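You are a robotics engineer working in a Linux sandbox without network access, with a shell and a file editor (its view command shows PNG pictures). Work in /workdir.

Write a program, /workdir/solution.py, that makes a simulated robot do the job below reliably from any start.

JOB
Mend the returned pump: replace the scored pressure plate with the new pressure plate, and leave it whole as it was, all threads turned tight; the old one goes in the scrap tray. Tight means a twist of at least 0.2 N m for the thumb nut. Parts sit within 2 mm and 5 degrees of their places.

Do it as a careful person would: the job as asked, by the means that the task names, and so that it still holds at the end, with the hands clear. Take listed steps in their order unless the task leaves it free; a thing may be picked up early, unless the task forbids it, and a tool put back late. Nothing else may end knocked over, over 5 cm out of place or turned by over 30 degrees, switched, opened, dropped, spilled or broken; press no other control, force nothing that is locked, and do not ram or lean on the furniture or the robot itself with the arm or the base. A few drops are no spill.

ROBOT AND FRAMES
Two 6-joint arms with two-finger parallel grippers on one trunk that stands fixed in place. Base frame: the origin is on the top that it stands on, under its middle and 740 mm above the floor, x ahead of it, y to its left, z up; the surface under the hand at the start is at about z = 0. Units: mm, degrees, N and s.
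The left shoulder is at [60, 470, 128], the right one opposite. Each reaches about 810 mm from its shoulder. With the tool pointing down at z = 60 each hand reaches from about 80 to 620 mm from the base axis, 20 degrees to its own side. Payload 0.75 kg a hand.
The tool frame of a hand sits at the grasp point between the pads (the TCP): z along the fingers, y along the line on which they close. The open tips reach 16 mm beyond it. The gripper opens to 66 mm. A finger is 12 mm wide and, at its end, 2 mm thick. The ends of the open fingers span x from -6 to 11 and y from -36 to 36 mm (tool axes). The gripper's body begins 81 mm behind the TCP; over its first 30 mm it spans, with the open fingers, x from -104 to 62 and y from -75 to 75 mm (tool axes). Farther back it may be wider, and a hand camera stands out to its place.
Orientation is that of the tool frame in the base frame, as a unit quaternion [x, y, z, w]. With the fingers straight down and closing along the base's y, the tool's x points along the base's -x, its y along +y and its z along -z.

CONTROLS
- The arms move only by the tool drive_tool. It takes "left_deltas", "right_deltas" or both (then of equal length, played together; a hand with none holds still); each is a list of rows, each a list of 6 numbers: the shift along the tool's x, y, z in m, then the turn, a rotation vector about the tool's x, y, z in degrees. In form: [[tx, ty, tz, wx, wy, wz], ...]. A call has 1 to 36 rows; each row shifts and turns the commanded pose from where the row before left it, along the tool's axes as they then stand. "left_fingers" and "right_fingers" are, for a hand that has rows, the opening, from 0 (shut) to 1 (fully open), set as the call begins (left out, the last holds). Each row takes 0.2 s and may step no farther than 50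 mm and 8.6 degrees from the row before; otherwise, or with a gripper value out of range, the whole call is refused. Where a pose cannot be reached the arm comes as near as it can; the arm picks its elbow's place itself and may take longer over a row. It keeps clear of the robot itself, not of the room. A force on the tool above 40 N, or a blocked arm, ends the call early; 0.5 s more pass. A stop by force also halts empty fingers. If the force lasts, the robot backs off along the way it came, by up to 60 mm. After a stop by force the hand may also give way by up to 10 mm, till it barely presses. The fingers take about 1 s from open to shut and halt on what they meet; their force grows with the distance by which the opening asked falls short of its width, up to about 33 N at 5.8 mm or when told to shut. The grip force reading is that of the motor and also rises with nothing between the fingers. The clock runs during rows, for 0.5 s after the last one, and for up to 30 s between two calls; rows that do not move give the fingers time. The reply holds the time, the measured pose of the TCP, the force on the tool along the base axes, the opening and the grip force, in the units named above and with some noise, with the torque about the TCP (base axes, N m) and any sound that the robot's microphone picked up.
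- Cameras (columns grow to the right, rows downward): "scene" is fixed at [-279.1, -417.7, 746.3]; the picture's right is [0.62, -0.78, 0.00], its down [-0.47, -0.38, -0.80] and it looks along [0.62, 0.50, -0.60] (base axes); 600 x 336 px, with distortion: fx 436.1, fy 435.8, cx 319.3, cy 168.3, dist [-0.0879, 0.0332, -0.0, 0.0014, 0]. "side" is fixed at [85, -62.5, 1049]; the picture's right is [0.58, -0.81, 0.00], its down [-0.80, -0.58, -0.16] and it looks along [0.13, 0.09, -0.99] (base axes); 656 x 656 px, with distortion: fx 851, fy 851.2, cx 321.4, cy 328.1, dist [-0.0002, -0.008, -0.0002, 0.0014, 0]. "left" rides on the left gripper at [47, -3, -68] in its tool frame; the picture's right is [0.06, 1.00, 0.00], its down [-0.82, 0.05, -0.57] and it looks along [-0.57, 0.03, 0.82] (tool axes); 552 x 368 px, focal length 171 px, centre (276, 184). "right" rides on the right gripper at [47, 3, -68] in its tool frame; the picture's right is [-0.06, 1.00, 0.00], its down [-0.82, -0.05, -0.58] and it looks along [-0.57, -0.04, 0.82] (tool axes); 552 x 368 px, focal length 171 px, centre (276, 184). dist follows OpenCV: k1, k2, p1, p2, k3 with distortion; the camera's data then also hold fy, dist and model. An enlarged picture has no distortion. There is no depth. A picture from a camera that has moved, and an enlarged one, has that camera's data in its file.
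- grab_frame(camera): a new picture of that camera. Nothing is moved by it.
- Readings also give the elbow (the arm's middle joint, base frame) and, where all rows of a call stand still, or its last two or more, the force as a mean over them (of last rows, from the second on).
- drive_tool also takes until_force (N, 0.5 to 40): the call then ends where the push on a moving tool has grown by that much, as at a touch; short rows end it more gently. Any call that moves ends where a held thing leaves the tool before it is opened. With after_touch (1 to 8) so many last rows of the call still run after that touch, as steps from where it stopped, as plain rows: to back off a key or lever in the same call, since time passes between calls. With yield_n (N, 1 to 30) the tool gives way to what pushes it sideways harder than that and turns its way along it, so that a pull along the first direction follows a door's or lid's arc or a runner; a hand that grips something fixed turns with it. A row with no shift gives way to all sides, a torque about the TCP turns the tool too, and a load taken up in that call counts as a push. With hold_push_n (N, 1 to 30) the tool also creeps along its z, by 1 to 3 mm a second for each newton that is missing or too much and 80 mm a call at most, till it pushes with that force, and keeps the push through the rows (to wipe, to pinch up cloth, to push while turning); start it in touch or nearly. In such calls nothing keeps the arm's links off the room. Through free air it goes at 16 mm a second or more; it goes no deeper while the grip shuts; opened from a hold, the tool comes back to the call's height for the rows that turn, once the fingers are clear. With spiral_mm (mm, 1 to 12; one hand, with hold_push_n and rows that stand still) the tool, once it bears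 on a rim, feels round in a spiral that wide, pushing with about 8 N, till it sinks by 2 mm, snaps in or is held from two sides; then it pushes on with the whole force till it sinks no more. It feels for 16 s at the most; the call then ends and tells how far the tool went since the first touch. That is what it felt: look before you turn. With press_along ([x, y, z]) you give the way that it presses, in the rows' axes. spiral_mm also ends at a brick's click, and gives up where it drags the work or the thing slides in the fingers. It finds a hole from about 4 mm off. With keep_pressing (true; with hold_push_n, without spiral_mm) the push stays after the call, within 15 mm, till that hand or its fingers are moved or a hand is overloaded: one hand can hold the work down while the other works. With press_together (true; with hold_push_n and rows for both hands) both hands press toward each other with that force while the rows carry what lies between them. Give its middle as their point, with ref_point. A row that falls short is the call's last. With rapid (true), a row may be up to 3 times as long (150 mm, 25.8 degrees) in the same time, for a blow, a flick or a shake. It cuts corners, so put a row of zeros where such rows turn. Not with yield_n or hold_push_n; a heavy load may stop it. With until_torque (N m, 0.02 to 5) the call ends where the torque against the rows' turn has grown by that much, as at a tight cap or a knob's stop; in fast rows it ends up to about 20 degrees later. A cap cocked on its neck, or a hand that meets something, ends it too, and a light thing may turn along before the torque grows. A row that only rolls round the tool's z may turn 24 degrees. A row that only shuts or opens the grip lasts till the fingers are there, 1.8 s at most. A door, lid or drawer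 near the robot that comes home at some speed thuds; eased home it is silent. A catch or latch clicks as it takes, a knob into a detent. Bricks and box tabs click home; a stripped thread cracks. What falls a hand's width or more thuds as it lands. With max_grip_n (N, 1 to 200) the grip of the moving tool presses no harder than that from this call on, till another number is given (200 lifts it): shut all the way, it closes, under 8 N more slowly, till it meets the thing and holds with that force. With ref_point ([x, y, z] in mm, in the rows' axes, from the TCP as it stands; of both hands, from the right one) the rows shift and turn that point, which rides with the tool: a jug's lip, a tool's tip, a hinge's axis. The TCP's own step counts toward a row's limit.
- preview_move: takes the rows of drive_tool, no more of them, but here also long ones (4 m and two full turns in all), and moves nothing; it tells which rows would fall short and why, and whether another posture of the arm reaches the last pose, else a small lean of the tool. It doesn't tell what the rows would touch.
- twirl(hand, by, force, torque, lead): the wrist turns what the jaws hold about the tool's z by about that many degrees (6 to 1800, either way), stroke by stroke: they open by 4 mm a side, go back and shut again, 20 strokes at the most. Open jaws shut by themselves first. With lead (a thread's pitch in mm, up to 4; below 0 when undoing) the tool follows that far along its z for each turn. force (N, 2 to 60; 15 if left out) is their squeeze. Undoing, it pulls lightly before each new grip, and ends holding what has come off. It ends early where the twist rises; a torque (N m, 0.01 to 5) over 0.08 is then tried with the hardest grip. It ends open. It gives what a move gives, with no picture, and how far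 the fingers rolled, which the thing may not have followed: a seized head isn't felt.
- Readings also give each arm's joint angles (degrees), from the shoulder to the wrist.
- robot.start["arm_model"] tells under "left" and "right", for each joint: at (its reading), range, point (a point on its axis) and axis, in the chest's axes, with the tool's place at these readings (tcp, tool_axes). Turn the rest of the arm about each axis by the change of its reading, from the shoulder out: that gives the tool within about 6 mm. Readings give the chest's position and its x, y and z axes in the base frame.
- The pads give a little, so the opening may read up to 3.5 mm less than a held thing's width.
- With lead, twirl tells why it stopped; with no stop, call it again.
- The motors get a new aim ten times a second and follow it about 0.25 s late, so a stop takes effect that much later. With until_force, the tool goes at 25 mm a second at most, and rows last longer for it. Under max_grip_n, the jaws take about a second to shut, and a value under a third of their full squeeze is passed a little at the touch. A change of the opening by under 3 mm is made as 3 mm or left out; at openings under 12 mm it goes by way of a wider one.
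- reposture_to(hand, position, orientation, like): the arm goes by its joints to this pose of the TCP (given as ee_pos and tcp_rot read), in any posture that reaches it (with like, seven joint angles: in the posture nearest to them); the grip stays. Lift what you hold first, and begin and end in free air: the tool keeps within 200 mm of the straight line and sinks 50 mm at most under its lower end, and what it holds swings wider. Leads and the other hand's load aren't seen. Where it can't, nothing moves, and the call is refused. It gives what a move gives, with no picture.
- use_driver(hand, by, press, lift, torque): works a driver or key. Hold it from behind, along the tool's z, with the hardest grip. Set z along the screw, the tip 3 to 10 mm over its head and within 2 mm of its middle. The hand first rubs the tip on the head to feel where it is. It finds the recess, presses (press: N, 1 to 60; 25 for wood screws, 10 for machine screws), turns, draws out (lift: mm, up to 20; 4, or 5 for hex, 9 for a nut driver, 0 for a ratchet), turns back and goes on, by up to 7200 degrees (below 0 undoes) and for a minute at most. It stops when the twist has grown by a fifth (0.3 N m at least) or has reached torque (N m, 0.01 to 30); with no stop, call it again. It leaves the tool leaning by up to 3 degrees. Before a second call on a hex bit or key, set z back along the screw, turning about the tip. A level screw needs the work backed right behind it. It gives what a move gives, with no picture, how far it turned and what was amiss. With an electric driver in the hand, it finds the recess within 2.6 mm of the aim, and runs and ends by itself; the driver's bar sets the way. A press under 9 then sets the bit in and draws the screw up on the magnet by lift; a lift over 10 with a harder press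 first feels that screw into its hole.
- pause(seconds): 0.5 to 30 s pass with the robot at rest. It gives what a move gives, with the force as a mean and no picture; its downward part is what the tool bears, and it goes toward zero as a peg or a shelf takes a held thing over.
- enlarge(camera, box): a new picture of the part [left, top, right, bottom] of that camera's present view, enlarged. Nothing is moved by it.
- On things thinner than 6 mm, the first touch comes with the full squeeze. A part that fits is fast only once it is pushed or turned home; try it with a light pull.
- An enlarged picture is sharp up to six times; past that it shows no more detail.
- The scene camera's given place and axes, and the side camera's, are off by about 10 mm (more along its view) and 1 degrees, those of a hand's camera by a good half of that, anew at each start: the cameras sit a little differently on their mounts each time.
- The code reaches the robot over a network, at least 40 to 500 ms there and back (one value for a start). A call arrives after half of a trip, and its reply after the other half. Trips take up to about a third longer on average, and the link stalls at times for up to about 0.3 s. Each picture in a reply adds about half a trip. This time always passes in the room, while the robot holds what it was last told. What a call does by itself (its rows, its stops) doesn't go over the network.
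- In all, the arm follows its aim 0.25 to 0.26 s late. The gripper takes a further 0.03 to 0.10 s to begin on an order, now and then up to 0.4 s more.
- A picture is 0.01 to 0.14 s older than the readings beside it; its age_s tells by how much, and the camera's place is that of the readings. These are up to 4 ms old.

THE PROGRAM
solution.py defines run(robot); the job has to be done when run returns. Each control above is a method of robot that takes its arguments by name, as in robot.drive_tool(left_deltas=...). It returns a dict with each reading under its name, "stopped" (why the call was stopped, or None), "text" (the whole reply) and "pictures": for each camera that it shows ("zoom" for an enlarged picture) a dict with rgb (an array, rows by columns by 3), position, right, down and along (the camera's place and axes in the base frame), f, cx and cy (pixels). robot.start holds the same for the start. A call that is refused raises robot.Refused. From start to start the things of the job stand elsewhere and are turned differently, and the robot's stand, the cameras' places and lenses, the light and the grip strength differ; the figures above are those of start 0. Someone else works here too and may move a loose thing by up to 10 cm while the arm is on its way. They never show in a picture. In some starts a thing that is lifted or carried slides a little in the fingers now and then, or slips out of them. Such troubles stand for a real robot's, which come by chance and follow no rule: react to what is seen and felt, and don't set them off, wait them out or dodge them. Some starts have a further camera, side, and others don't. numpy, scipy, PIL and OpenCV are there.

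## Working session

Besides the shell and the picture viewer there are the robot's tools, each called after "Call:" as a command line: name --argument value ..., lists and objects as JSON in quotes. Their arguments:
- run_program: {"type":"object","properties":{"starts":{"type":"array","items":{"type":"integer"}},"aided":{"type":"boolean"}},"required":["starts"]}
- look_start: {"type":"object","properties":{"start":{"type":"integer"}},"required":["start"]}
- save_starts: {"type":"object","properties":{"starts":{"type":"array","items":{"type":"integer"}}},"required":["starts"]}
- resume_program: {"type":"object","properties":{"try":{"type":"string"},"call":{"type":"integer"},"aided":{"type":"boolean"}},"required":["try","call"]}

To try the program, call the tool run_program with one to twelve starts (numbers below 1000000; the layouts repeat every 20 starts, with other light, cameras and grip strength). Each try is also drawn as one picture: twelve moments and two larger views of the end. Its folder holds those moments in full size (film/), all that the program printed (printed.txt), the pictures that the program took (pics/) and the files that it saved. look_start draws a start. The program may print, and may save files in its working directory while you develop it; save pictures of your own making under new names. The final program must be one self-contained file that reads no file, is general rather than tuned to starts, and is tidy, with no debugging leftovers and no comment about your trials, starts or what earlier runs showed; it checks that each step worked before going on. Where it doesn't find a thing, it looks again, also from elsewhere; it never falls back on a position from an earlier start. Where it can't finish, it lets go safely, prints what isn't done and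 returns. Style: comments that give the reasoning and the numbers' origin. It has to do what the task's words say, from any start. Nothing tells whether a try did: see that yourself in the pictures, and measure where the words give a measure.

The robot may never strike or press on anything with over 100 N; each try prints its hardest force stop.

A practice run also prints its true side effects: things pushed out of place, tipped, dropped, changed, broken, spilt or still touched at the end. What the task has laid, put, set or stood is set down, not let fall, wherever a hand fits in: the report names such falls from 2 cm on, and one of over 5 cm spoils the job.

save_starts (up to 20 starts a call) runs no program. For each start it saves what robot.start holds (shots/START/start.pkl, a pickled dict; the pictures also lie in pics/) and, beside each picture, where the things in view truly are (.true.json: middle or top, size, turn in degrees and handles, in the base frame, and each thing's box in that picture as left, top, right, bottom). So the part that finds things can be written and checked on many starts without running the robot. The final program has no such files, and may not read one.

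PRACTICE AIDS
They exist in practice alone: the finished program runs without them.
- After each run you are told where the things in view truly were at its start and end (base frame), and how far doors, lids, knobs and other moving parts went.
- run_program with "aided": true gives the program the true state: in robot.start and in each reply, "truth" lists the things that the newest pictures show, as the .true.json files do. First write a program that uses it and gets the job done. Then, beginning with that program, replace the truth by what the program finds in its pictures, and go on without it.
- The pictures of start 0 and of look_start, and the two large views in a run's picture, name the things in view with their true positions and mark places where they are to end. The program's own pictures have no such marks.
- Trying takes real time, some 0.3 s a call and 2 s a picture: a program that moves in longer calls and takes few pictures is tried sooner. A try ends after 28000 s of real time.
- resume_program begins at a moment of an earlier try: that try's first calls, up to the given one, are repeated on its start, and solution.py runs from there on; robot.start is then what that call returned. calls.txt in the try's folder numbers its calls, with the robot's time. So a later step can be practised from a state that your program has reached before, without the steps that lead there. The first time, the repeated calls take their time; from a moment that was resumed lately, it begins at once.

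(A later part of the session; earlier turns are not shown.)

```bash
cd /workdir/runs; cut -c1-330 008_start2/log.txt | grep -v "'name'"| sed "s/('new pressure plate'[^)]*), //"; grep "'name'" 008_start2/log.txt
```

```text
[7 11] True [ 47.11  -2.7  -66.23]
[8 11] lock 0.7985881623570372 [ -8.91 -14.15   0.63  -2.73   1.08  -1.54]
[10 13] track 0.81 [-0.08 -0.27  0.21 -0.26 -0.08 -0.1 ]
[10 13] [ 0.02  0.08 -0.06 -2.47  1.64  0.73  0.96 -6.26 -0.01  0.44]
[14 21] track 0.80 [ 1.47 -0.17 -0.02  0.16  0.27 -0.05]
[19 26]   settle True 5 [-1.84  0.86 -2.98] -> [-0.32  0.23 -0.63  0.47 -0.06  0.06]
[22 29]   settle True 2 [-0.81  0.86 -1.31] -> [ 0.31 -0.04  0.71 -0.52  0.12 -0.09]
[23 31]   settle True 0 [-0.01  0.17 -0.09] -> [-0.01  0.17 -0.09 -0.49  0.19  0.  ]
[24 36] stroke 0 24.2 33.2 [ 0.16 -0.31  0.69] [-0.5  2.   3.3] [0.03, 0.35, -0.01]
[25 36] [('pump cover', [315.0, 100.0, 97.0], -90.0, 0, [66.0, 127.0]), ('thumb nut', [315.0, 152.0, 116.0], -124.0, 0, [108.0, 124.0]), ('thumb nut', [315.0, 48.0, 115.0], -90.0, 0, [107.0, 123.0])]
[26 40]   settle True 0 [-0.2   0.46  0.56] -> [-0.2   0.46  0.56 -0.55  0.15  0.  ]
[27 44] stroke 1 24.4 32.7 [ 0.26 -0.51  0.03] [-1.8  2.4  5.1] [0.0, 0.23, -0.03]
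[32 52]   settle True 4 [-0.68  1.03  1.55] -> [ 0.06 -0.28 -0.09  0.06  0.12 -0.07]
[33 56] stroke 2 24.2 33.0 [ 0.28 -0.    1.25] [ 2.7 -4.4  1.6] [0.24, -0.07, -0.05]
[35 61]   settle True 1 [-0.33 -0.72 -0.01] -> [ 0.43 -0.09 -0.18  0.44  0.04  0.27]
[36 65] stroke 3 24.2 32.9 [0.24 0.1  0.84] [ 1.6 -1.1  0.3] [0.29, -0.1, -0.07]
[39 71]   settle True 2 [ 0.34  0.64 -0.16] -> [ 0.23  0.44 -0.26  0.89  0.14  0.28]
[40 76] stroke 4 24.4 33.0 [0.16 0.19 0.9 ] [-0.7  0.1  0.2] [0.09, -0.3, -0.04]
[41 80]   settle True 0 [-0.24 -0.1   0.05] -> [-0.24 -0.1   0.05  0.73  0.3   0.  ]
[42 84] stroke 5 24.2 33.1 [0.26 0.   0.74] [ 0.6 -1.4  1.9] [0.18, -0.02, -0.05]
[43 88]   settle True 0 [-0.41  0.11  0.39] -> [-0.41  0.11  0.39  0.75  0.52  0.  ]
[44 93] stroke 6 24.4 33.0 [0.26 0.4  0.27] [ 0.8 -0.6  1.1] [0.11, 0.04, -0.02]
[45 94] pull 6.042061385253646 [ 1.3 -1.4 -3.1]
[46 94] [('pump cover', [315.0, 100.0, 97.0], -90.0, 0, [66.0, 127.0]), ('thumb nut', [314.0, 153.0, 129.0], 54.0, 1, [120.0, 137.0]), ('thumb nut', [315.0, 48.0, 115.0], -90.0, 0, [107.0, 123.0])]
[51 108]   settle True 1 [-0.01  0.8  -2.33] -> [ 0.18 -0.1   0.26 -0.02  0.18 -0.55]
[52 108] [('pump cover', [315.0, 100.0, 97.0], -90.0, 0, [66.0, 127.0]), ('thumb nut', [324.0, 290.0, 14.0], -61.0, 1, [6.0, 22.0]), ('thumb nut', [315.0, 48.0, 115.0], -90.0, 0, [107.0, 123.0])]
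[52 108] [324.77 290.1   24.74]
[53 109] [325.52 289.71  21.32] [ 0.1 -0.7  1.3]
[54 110] [325.09 289.96  18.51] [-1.4  0.7 10.7]
[55 111] [325.18 289.94  18.1 ] [-6.   3.5 22.1]
[59 116] [('pump cover', [315.0, 100.0, 97.0], -90.0, 0, [66.0, 127.0]), ('thumb nut', [324.0, 290.0, 8.0], -60.0, 0, [0.0, 16.0]), ('thumb nut', [315.0, 48.0, 115.0], -90.0, 0, [107.0, 123.0])]
[63 124] track 0.79 [ 0.1   0.15  0.17 -0.03  0.17 -0.07]
[65 125]   settle True 2 [-0.19 -0.8  -2.17] -> [ 0.19  0.07 -0.34  0.    0.01  0.18]
[74 134]   settle True 8 [0.4  1.17 0.4 ] -> [-0.08  0.22 -0.67 -0.31 -0.27 -0.08]
[78 138]   settle True 3 [-0.22 -0.97 -0.52] -> [ 0.45 -0.36 -0.1  -0.57 -0.43  0.19]
[79 143] stroke 0 24.6 33.3 [-0.14  0.22  0.98] [-2.1  4.4  1.1] [-0.17, 0.05, 0.0]
[80 143] [('pump cover', [315.0, 100.0, 97.0], -90.0, 0, [66.0, 127.0]), ('thumb nut', [324.0, 290.0, 8.0], -60.0, 0, [0.0, 16.0]), ('thumb nut', [315.0, 48.0, 116.0], -121.0, 0, [108.0, 124.0])]
[84 150]   settle True 3 [ 0.03 -0.15  2.07] -> [ 0.17 -0.53  0.52 -0.12 -0.38 -0.11]
[85 154] stroke 1 24.8 32.9 [-0.26  0.6   0.66] [ 0.3 -1.   0. ] [-0.18, -0.24, -0.05]
[87 160]   settle True 1 [ 0.84 -1.13 -0.02] -> [-0.19  0.2   0.72  0.33 -0.12  0.18]
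[88 164] stroke 2 24.8 33.2 [-0.16 -0.31  0.57] [ 1.1 -2.2 -0.1] [0.08, -0.12, 0.02]
[90 169]   settle True 1 [ 0.92  0.53 -0.3 ] -> [ 0.06  0.22 -0.52  0.41  0.02  0.21]
[91 173] stroke 3 24.4 32.6 [-0.06 -0.01  1.51] [ 1.7 -2.3  1. ] [0.15, -0.09, 0.01]
[93 178]   settle True 1 [0.56 0.48 0.66] -> [-0.02 -0.37  0.91  0.41  0.23  0.16]
[94 182] stroke 4 24.6 32.8 [-0.34  0.29  0.79] [-1.3  0.2  0.1] [-0.13, -0.2, 0.01]
[98 189]   settle True 3 [ 0.71 -0.73  0.05] -> [-0.11  0.37 -0.12  0.54  0.23 -0.01]
[99 193] stroke 5 24.4 32.8 [ 0.05 -0.62  1.2 ] [ 0.3  0.4 -0.1] [0.09, -0.06, -0.04]
[102 199]   settle True 2 [-0.38  0.85 -0.25] -> [-0.39 -0.02 -0.18  0.56  0.46  0.31]
[103 203] stroke 6 24.2 32.7 [-0.22  0.69  1.  ] [0.1 0.7 0.2] [-0.05, -0.03, 0.0]
[104 205] pull 7.314030670610919 [ 1.3 -0.9 -1.8]
[105 205] [('pump cover', [315.0, 100.0, 97.0], -90.0, 0, [66.0, 127.0]), ('thumb nut', [324.0, 290.0, 8.0], -60.0, 0, [0.0, 16.0]), ('thumb nut', [315.0, 48.0, 130.0], 49.0, 1, [122.0, 138.0])]
[110 218]   settle True 1 [ 0.15  2.15 -2.74] -> [ 0.22  0.37  0.14  0.01  0.15 -0.39]
[111 218] [('pump cover', [315.0, 100.0, 97.0], -90.0, 0, [66.0, 127.0]), ('thumb nut', [324.0, 290.0, 8.0], -60.0, 0, [0.0, 16.0]), ('thumb nut', [264.0, 289.0, 14.0], -58.0, 1, [5.0, 22.0])]
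[111 218] [264.74 289.64  24.86]
[112 219] [263.7  290.07  20.64] [-0.1  0.5  1.7]
[113 220] [263.68 289.64  19.13] [-2.8  2.3 17.9]
[114 221] [264.12 289.68  17.5 ] [-5.3  6.4 24. ]
[118 228] [('pump cover', [315.0, 100.0, 97.0], -90.0, 0, [66.0, 127.0]), ('thumb nut', [324.0, 290.0, 8.0], -60.0, 0, [0.0, 16.0]), ('thumb nut', [263.0, 289.0, 8.0], -59.0, 0, [0.0, 16.0])]
[122 234] track 0.78 [-0.07 -0.23 -0.01 -0.04 -0.17 -0.08]
[123 235]   settle True 1 [-0.13 -0.4  -2.93] -> [-0.99 -0.1   0.3  -0.01  0.03 -0.37]
[125 238]   settle True 1 [ 0.    0.03 -1.71] -> [ 0.12 -0.08  0.38 -0.18 -0.09  0.05]
[126 238] track 0.79 [-0.02  0.1  -0.25 -0.01 -0.13 -0.02]
[127 240] 39.2
[128 240] track 0.78 [-0.18  0.2   0.2  -0.06 -0.11 -0.1 ]
[129 242] [-0.84  0.07  7.81  0.53  0.44 -0.38] [ 0.6 -0.7 -7.2]
[130 242] [('pump cover', [315.0, 100.0, 107.0], -90.0, 1, [75.0, 138.0]), ('thumb nut', [324.0, 290.0, 8.0], -60.0, 0, [0.0, 16.0]), ('thumb nut', [263.0, 289.0, 8.0], -59.0, 0, [0.0, 16.0])]
[131 245] [-1.07 -0.17 27.76  0.13  0.19  0.18] [ 1.1 -1.4 -7.9]
[132 245] [('pump cover', [315.0, 100.0, 126.0], -89.0, 0, [96.0, 157.0]), ('thumb nut', [324.0, 290.0, 8.0], -60.0, 0, [0.0, 16.0]), ('thumb nut', [263.0, 289.0, 8.0], -59.0, 0, [0.0, 16.0])]
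[133 247] [-0.43 -0.05 45.84 -0.08  0.02 -0.46] [ 0.7 -2.4 -6.5]
[134 247] [('pump cover', [316.0, 100.0, 145.0], -90.0, 0, [114.0, 175.0]), ('thumb nut', [324.0, 290.0, 8.0], -60.0, 0, [0.0, 16.0]), ('thumb nut', [263.0, 289.0, 8.0], -59.0, 0, [0.0, 16.0])]
[135 249] [ 0.38  0.37 59.32 -0.28 -0.08  0.57] [ 0.8 -2.9 -8. ]
[136 249] [('pump cover', [316.0, 100.0, 158.0], -89.0, 0, [127.0, 189.0]), ('thumb nut', [324.0, 290.0, 8.0], -60.0, 0, [0.0, 16.0]), ('thumb nut', [263.0, 289.0, 8.0], -59.0, 0, [0.0, 16.0])]
[137 252] [ 0.01 -0.5  83.94 -0.19 -0.17 -0.19] [-3.3  5.2 -7.3]
[138 252] [('pump cover', [316.0, 99.0, 183.0], -90.0, 0, [152.0, 214.0]), ('thumb nut', [324.0, 290.0, 8.0], -60.0, 0, [0.0, 16.0]), ('thumb nut', [263.0, 289.0, 8.0], -59.0, 0, [0.0, 16.0])]
[142 259]   settle True 1 [-1.05  0.12 -3.44] -> [-0.11 -0.59 -0.04  0.07  0.07  0.4 ]
[143 260] [203.82 210.01  62.23] [-0.2 -0.8 -2.5]
[144 261] [203.95 209.47  58.72] [ 0.4 -0.9 -2.3]
[145 262] [204.02 209.26  57.7 ] [-1.3  2.  12.1]
[149 267] [('pump cover', [204.0, 211.0, 31.0], -90.0, 0, [0.0, 61.0]), ('thumb nut', [324.0, 290.0, 8.0], -60.0, 0, [0.0, 16.0]), ('thumb nut', [263.0, 289.0, 8.0], -59.0, 0, [0.0, 16.0])]
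[158 281] real 357.05795216560364
[158 281] [{'name': 'new pressure plate', 'centre': [188.0, -16.0, 15.0], 'size': [57.0, 57.0, 30.0], 'yaw': 76.0, 'tilt': 0, 'foot_top_z': [0.0, 30.0]}, {'name': 'plate spring', 'centre': [315.0, 100.0, 82.0], 'size': [34.0, 34.0, 14.0], 'yaw': -90.0, 'tilt': 0, 'foot_top_z': [75.0, 89.0]}, {'name': 'backing ring', 'centre': [315.0, 100.0, 93.0], 'size': [40.0, 40.0, 8.0], 'yaw': -90.0, 'tilt': 0, 'foot_top_z': [89.0, 97.0]}, {'name': 'pump cover', 'centre': [204.0, 211.0, 31.0], 'size': [130.0, 77.0, 61.0], 'yaw': -90.0, 'tilt': 0, 'foot_top_z': [0.0, 61.0]}, {'name': 'thumb nut', 'centre': [324.0, 290.0, 8.0], 'size': [25.0, 25.0, 16.0], 'yaw': -60.0, 'tilt': 0, 'foot_top_z': [0.0, 16.0]}, {'name': 'thumb nut', 'centre': [263.0, 289.0, 8.0], 'size': [25.0, 25.0, 16.0], 'yaw': -59.0, 'tilt': 0, 'foot_top_z': [0.0, 16.0]}, {'name': 'scored pressure plate', 'centre': [315.0, 100.0, 81.0], 'size': [57.0, 57.0, 30.0], 'yaw': -90.0, 'tilt': 0, 'foot_top_z': [66.0, 96.0]}, {'name': 'scrap', 'top': [370.0, -190.0, 4.0], 'size': [124.0, 114.0], 'yaw': -90.0}, {'name': 'leaflet', 'centre': [562.0, 173.0, 133.0], 'size': [420.0, 193.0, 265.0], 'yaw': -93.0, 'tilt': 0, 'foot_top_z': [0.0, 265.0]}, {'name': 'scrap tray', 'centre': [370.0, -190.0, 14.0], 'size': [130.0, 120.0, 28.0], 'yaw': -90.0, 'tilt': 0, 'foot_top_z': [0.0, 28.0]}, {'name': 'low stacking crate', 'centre': [660.0, -390.0, 55.0], 'size': [360.0, 240.0, 110.0], 'yaw': -91.0, 'tilt': 0, 'foot_top_z': [0.0, 110.0]}]
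```

```bash
cd /workdir && ls . src dev runs && cat mk.sh && cat src/a_geom.py src/b_shapes.py src/c_vision.py
```

```text
.:
__pycache__
dev
mk.sh
pics
runs
shots
solution.py
src
start0

dev:
__pycache__
m1.png
m2.png
pm0.py
t1.pkl
t1.py
t2.pkl
t2.py
t3.pkl
t3.py
t4.pkl
t4.py
t5.py
t6.py
t7.py
util.py
vis0.py

runs:
002_start14
003_start0
004_start11
004_start14
004_start16
004_start2
004_start8
004_start9
005_start0
005_start14
005_start8
006_start0
006_start14
006_start9
007_start2
008_start1
008_start17
008_start2

src:
a_geom.py
b_shapes.py
c_vision.py
d_arm.py
x_explore.py
z_dev.py
#!/bin/bash
cd /workdir/src; cat a_geom.py b_shapes.py c_vision.py d_arm.py "$@" > ../solution.py; python3 -m py_compile ../solution.py
import itertools

import cv2
import numpy as np
from scipy import ndimage
from scipy.optimize import least_squares

inv = np.linalg.inv
norm = np.linalg.norm


class Trouble(Exception):
    """A step that did not work out."""


# ---------------------------------------------------------------- geometry
# Poses are 4 x 4 matrices; lengths are in mm and angles in degrees.

def frame(rotation, position):
    pose = np.eye(4)
    pose[:3, :3], pose[:3, 3] = rotation, position
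    return pose


def motion(six):
    """The pose for a shift and a rotation vector."""
    return frame(cv2.Rodrigues(np.radians(np.asarray(six[3:6], float)))[0], six[:3])


def vector(pose):
    """The shift and the rotation vector of a pose."""
    r = pose[:3, :3]
    axis = np.array([r[2, 1] - r[1, 2], r[0, 2] - r[2, 0], r[1, 0] - r[0, 1]]) / 2
    angle = np.arctan2(norm(axis), (np.trace(r) - 1) / 2)
    turn = cv2.Rodrigues(r)[0].ravel() if angle > 3 else axis / np.sinc(angle / np.pi)
    return np.r_[pose[:3, 3], np.degrees(turn)]


def at(x=0.0, y=0.0, z=0.0, yaw=0.0):
    return motion([x, y, z, 0, 0, yaw])


def apply(pose, points):
    return np.asarray(points) @ pose[:3, :3].T + pose[:3, 3]


def gap(pose, goal):
    """Shift and turn, in world axes, that lead from one pose to another."""
    return np.r_[goal[:3, 3] - pose[:3, 3], vector(goal @ inv(pose))[3:]]


def yaw_of(pose):
    return np.degrees(np.arctan2(pose[1, 0], pose[0, 0]))


def tilt_of(pose):
    return np.degrees(np.arccos(np.clip(pose[2, 2], -1, 1)))


def wrap(angle, period=360):
    return (angle + period / 2) % period - period / 2


def nearest_rotation(columns):
    u, _, v = np.linalg.svd(np.array(columns, float).T)
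    return u @ v


DOWN = frame(np.diag([-1.0, 1.0, -1.0]), (0, 0, 0))    # fingers down, closing along y


# ---------------------------------------------------------------- shapes
# An edge is a list of samples, each a point and the edge's direction there.

def circle(radius, z, count=36, x=0.0, y=0.0, arc=(0, 360)):
    a = np.radians(arc[0] + (np.arange(count) + 0.5) / count * (arc[1] - arc[0]))
    return np.c_[x + radius * np.cos(a), y + radius * np.sin(a), np.full(count, z),
                 -np.sin(a), np.cos(a), np.zeros(count)]


def line(start, end, count):
    start, way = np.array(start, float), np.subtract(end, start)
    steps = (np.arange(count)[:, None] + 0.5) / count
    return np.c_[start + steps * way, np.tile(way / norm(way), (count, 1))]


class Shape:
    """What a camera sees of a thing.

    edges: sharp edges. barrels: upright cylinders (x, y, radius, bottom, top) whose
    flanks show as edges. solids: cylinders that hide what is behind them; a sixth
    number is the radius of a bore through one.
    """

    def __init__(self, edges, barrels=(), solids=()):
        self.edges, self.barrels, self.solids = np.vstack(edges), list(barrels), list(solids)

    def __add__(self, other):
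        return Shape([self.edges, other.edges], self.barrels + other.barrels, self.solids + other.solids)

    def shifted(self, x=0.0, y=0.0, z=0.0):
        def shift(c):
            return (c[0] + x, c[1] + y, c[2], c[3] + z, c[4] + z, *c[5:])
        return Shape([self.edges + [x, y, z, 0, 0, 0]], map(shift, self.barrels), map(shift, self.solids))

    def outline(self, eye):
        """The edge samples that show from the point eye."""
        found = [self.edges]
        for x, y, radius, bottom, top in self.barrels:
            bearing = np.arctan2(eye[1] - y, eye[0] - x)
            spread = np.arccos(min(radius / np.hypot(eye[0] - x, eye[1] - y), 1))
            # Seen nearly end on, a flank shrinks to a few pixels.
            for a in (bearing - spread, bearing + spread) if spread > 0.8 else ():
                foot = (x + radius * np.cos(a), y + radius * np.sin(a))
                found.append(line((*foot, bottom), (*foot, top), int((top - bottom) / 4) + 1))
        found = np.vstack(found)
        return found[~self.hides(found[:, :3], eye)]

    def hides(self, points, eye, margin=-0.25):
        """Which points lie behind the solids, each grown by margin."""
        ray = eye - points
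        rise = np.where(abs(ray[:, 2]) < 1e-6, 1e-6, ray[:, 2])
        flat = ray[:, 0] + 1j * ray[:, 1]
        hidden = np.zeros(len(points), bool)
        for x, y, radius, bottom, top, *bore in self.solids:
            ends = (np.array([[bottom + 0.25], [top - 0.25]]) - points[:, 2]) / rise
            enter, leave = np.maximum(ends.min(0), 0), np.minimum(ends.max(0), 1)
            start = points[:, 0] - x + 1j * (points[:, 1] - y)
            nearest = np.clip(-(start * flat.conj()).real / (abs(flat) ** 2 + 1e-9), enter, leave)
            hit = (leave > enter) & (abs(start + nearest * flat) < radius + margin)
            if bore:
                hit &= np.maximum(abs(start + enter * flat), abs(start + leave * flat)) > bore[0] - margin
            hidden |= hit
        return hidden


# The sizes below were measured in enlarged pictures of the parts. The pump's frame has
# its origin on the bench under the shaft, the studs along y and the dowels along x.
STUD_Y, STUD_TOP = 52.0, 117.0
DECK = 66.0                 # the face that plate and cover stand on
COVER_EAR, COVER_TOP = 41.2, 61.2
NUT_HEIGHT = 15.7


def casing(z, inset=0.0):
    """The outline of body and cover: a circle with an ear round each stud."""
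    radius, ear = 39 - inset, 13.15 - inset
    a, y = np.degrees(np.arcsin(ear / radius)), np.sqrt(radius ** 2 - ear ** 2)
    return np.vstack([circle(radius, z, 30, arc=(a - 90, 90 - a)), circle(radius, z, 30, arc=(90 + a, 270 - a)),
                      circle(ear, z, 12, y=STUD_Y, arc=(0, 180)), circle(ear, z, 12, y=-STUD_Y, arc=(180, 360))]
                     + [line((i * ear, j * y, z), (i * ear, j * STUD_Y, z), 4) for i in (1, -1) for j in (1, -1)])


def casing_shape(edges, bottom, top):
    ears = [(0, s * y, 13.15, bottom, top) for y in (STUD_Y, 46, 41, 36) for s in (1, -1)]
    round_part = [(0, 0, 39, bottom, top)]
    return Shape(edges, round_part + ears[:2], round_part + ears)


def rounded_box(a, b, corner, z):
    """A level rectangle of half sides a and b with round corners."""
    i, j = a - corner, b - corner
    return np.vstack([line((s * a, -j, z), (s * a, j, z), int(j / 2.5)) for s in (1, -1)]
                     + [line((-i, s * b, z), (i, s * b, z), int(i / 2.5)) for s in (1, -1)]
                     + [circle(corner, z, 4, x, y, (k * 90, k * 90 + 90))
                        for k, (x, y) in enumerate([(i, j), (-i, j), (-i, -j), (i, -j)])])


STUDS = [(0, s * STUD_Y, 4, DECK, STUD_TOP) for s in (1, -1)]
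BODY = casing_shape([casing(47), casing(DECK)], 11, DECK) + Shape(
    [rounded_box(47.5, 84.5, 7.8, 10.7)] + [circle(6.63, 11.7, 16, x, y) for x in (34, -34) for y in (70, -70)],
    STUDS, STUDS + [(-45, 0, 15, 15, 42)])      # foot, bolt washers; the port hides some of them
COVER = casing_shape([casing(COVER_EAR - 1), casing(COVER_EAR, 1)], 0, COVER_EAR - 1) + Shape(
    [circle(20, COVER_EAR), circle(20, COVER_TOP - 1, 48), circle(19, COVER_TOP, 48), circle(10.9, COVER_TOP)],
    [(0, 0, 20, COVER_EAR, COVER_TOP - 1)], [(0, 0, 38, 0, COVER_EAR), (0, 0, 20, COVER_EAR, COVER_TOP - 1)])
NUT = Shape([circle(4.23, NUT_HEIGHT, 30)], [], [(0, 0, 12.3, 0, NUT_HEIGHT)])

TIP = 16.0      # the fingertips lie this far beyond the TCP


def finger_edges(opening):
    """The fingers' outline as their own camera sees it, in the tool frame."""
    found = []
    for s in (1, -1):
        near, far, heel, outer, back = [(x, s * (opening / 2 + y), z) for x, y, z in (
            (8.41, -0.12, TIP), (-1.61, -0.12, TIP + 0.08), (-22.1, 5.65, -40), (8.41, 1.43, TIP), (13.44, 13.24, -10))]
        found += [line(near, far, 14)[1:-1], line(far, heel, 40)[1:], line(outer, back, 24)[1:]]
    return Shape(found)


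def finger_hull(opening, side):
    """Corners of a convex body that holds one finger."""
    corners = np.array([(8.4, -0.1, TIP), (-1.6, -0.1, TIP), (8.4, 1.5, TIP), (-28, 7.3, -56),
                        (18, 24, -33), (-20, 42, -56), (19, 42, -45), (20, 7, -56)])
    return (corners + [0, opening / 2, 0]) * [1, side, 1]


# ---------------------------------------------------------------- seeing

class View:
    """A picture without distortion, and where its camera is thought to be."""

    def __init__(self, picture, camera=None):
        self.rgb, self.f = picture["rgb"], picture["f"]
        self.centre = np.array([picture["cx"], picture["cy"]]) - 0.5
        self.size = np.array(self.rgb.shape[1::-1])
        self.camera = camera_of(picture) if camera is None else camera
        self.covered = np.zeros(self.rgb.shape[:2], np.uint8)
        self.slopes = self.slopes_at(0.8)
        # Most of a picture is flat, so its median slope is the camera's grain.
        self.grain = max(0.6, float(np.median(norm(self.slopes[0][::4, ::4], axis=2))))
        self.maps = {}

    def slopes_at(self, blur):
        smooth = cv2.GaussianBlur(self.rgb.astype(np.float32), (0, 0), blur)
        return cv2.Scharr(smooth, -1, 1, 0) / 32, cv2.Scharr(smooth, -1, 0, 1) / 32

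    def project(self, points):
        local = apply(inv(self.camera), points)
        return local[..., :2] / np.maximum(local[..., 2:], 1e-3) * self.f + self.centre

    def scale(self, point):
        """Pixels per mm at a point."""
        return self.f / max(apply(inv(self.camera), point)[2], 30)

    def cover(self, points):
        """Leave out the part of the picture that a convex body takes up."""
        hull = cv2.convexHull(np.clip(self.project(points), -2e4, 2e4).astype(np.int32))
        cv2.fillConvexPoly(self.covered, hull, 1)
        cv2.polylines(self.covered, [hull], True, 1, 9)

    def shows(self, pixels):
        inside = ((pixels > 3) & (pixels < self.size - 4)).all(-1)
        index = np.clip(pixels, 0, self.size - 1).astype(int)
        return inside & (self.covered[index[..., 1], index[..., 0]] == 0)

    def outline(self, shape, pose, others=()):
        """A shape's edge samples that nothing hides: own points, pixels, and normals in the picture."""
        eye = self.camera[:3, 3]
        edges = shape.outline(apply(inv(pose), eye))
        for other, place in others:
            edges = edges[~other.hides(apply(inv(place) @ pose, edges[:, :3]), apply(inv(place), eye), 0.8)]
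        pixels = self.project(apply(pose, edges[:, :3]))
        along = self.project(apply(pose, edges[:, :3] + 0.01 * edges[:, 3:])) - pixels
        along /= norm(along, axis=1, keepdims=True) + 1e-12
        return edges[:, :3], pixels, along[:, ::-1] * [1, -1]

    def edges_near(self, pixels, normals, reach):
        """Offsets and weights of the picture's edges that cross each normal within reach pixels."""
        steps = np.arange(-np.ceil(reach) - 0.5, np.ceil(reach) + 0.6, 0.5)
        along = normals[:, ::-1] * [-1, 1]
        places = (pixels[:, None] + steps[:, None] * normals[:, None]).astype(np.float32)
        du, dv = (sum(cv2.remap(slope, places + np.float32(side * along[:, None]), None, cv2.INTER_CUBIC)
                      for side in (-0.8, 0.8)) / 2 for slope in self.slopes)
        across, askew = (norm(du * d[:, None, :1] + dv * d[:, None, 1:], axis=2) for d in (normals, along))
        before, here, after = across[:, :-2], across[:, 1:-1], across[:, 2:]
        peak = (here > before) & (here >= after) & (here > 2.5 * self.grain) & (askew[:, 1:-1] < 0.7 * here)
        offsets = steps[1:-1] + peak * 0.25 * (before - after) / np.minimum(before - 2 * here + after, -1e-6)
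        return offsets, peak * here / (here + 5 * self.grain)

    def edge_maps(self, blur):
        """For eight directions, how much each pixel looks like an edge across it (-1 to 1)."""
        if blur not in self.maps:
            du, dv = self.slopes_at(blur)
            uu, vv, uv = (du * du).sum(2), (dv * dv).sum(2), (du * dv).sum(2)
            total = (uu + vv + ((4 + 2 * self.grain) / blur) ** 2) / np.where(self.covered, 1e-9, 1)
            self.maps[blur] = np.array([((uu - vv) * np.cos(a) + 2 * uv * np.sin(a)) / total
                                        for a in np.arange(8) * np.pi / 4], np.float32)
        return self.maps[blur]


def camera_of(picture):
    return frame(nearest_rotation([picture["right"], picture["down"], picture["along"]]), picture["position"])


def direction_bins(normals):
    return np.round(np.arctan2(normals[:, 1], normals[:, 0]) * 8 / np.pi).astype(int) % 8


def fit(sights, pose, spread, others=(), reaches=(6, 4, 2.5, 1.5), pivot=None):
    """Move a pose until its shape's edges lie on the pictures' edges.

    sights: pairs of view and shape. spread: how far the pose may be off, as shift and
    turn in the frame pivot (the pose itself if left out); 0 holds that freedom fast.
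    reaches: search widths in pixels, coarse to fine. Gives the pose and the share of
    the visible outline that was found in the pictures.
    """
    pivot = pose if pivot is None else pivot
    own, spread = inv(pivot) @ pose, np.asarray(spread, float)
    free = np.nonzero(spread)[0]
    change, share = np.zeros(6), 0.0
    for reach in reaches:
        samples = []
        for view, shape in sights:
            points, pixels, normals = view.outline(shape, pivot @ motion(change) @ own, others)
            keep = view.shows(pixels)
            if keep.any():
                samples.append((view, points[keep], pixels[keep], normals[keep]))
        if sum(len(s[1]) for s in samples) < 12:
            return pose, 0.0
        offsets, weights = (np.vstack(part) for part in zip(*[v.edges_near(p, n, reach) for v, _, p, n in samples]))

        def moved(six):
            now = pivot @ motion(six) @ own
            return np.concatenate([((v.project(apply(now, x)) - p) * n).sum(1) for v, x, p, n in samples])

        slope = np.array([moved(change + 0.01 * np.eye(6)[k]) / 0.01 for k in free]).T
        step, rows = np.zeros(len(free)), np.arange(len(slope))
        for width in reach * np.array([0.6, 0.45, 0.35, 0.3]):
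            misses = offsets - (slope @ step)[:, None]
            pull = weights / (1 + (misses / width) ** 2)
            best = pull.argmax(1)
            # Neighbouring samples err together, so each counts as good to 1 px only.
            weighted = slope.T * pull[rows, best] / max(1.0, width ** 2)
            step += np.linalg.solve(weighted @ slope + np.diag(spread[free] ** -2),
                                    weighted @ misses[rows, best] - (change[free] + step) / spread[free] ** 2)
        change[free] += step
        misses = offsets - (slope @ step)[:, None]
        share = float(((weights > 0) * np.exp(-0.5 * (misses / 0.7) ** 2)).max(1).mean())
    return pivot @ motion(change) @ own, share


def slide(view, shape, pose, reach, others=(), blur=1.5):
    """Slide a shape across the picture, by up to reach pixels, to where it fits best."""
    points, pixels, normals = view.outline(shape, pose, others)
    keep = ((pixels > 0) & (pixels < view.size - 1)).all(1)
    if keep.sum() < 12:
        return pose, -1.0
    maps, span = np.pad(view.edge_maps(blur), ((0, 0), (reach, reach), (reach, reach))), 2 * reach + 1
    score = np.zeros((span, span), np.float32)
    for (u, v), k in zip(np.round(pixels[keep]).astype(int), direction_bins(normals[keep])):
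        score += maps[k, v:v + span, u:u + span]
    shift = np.array(np.unravel_index(score.argmax(), score.shape))[::-1] - reach
    shift = view.camera[:3, :2] @ shift / view.scale(apply(pose, points[keep].mean(0)))
    return at(*shift) @ pose, float(score.max() / keep.sum())


def best_of(results):
    return max(results, key=lambda result: result[1])
```

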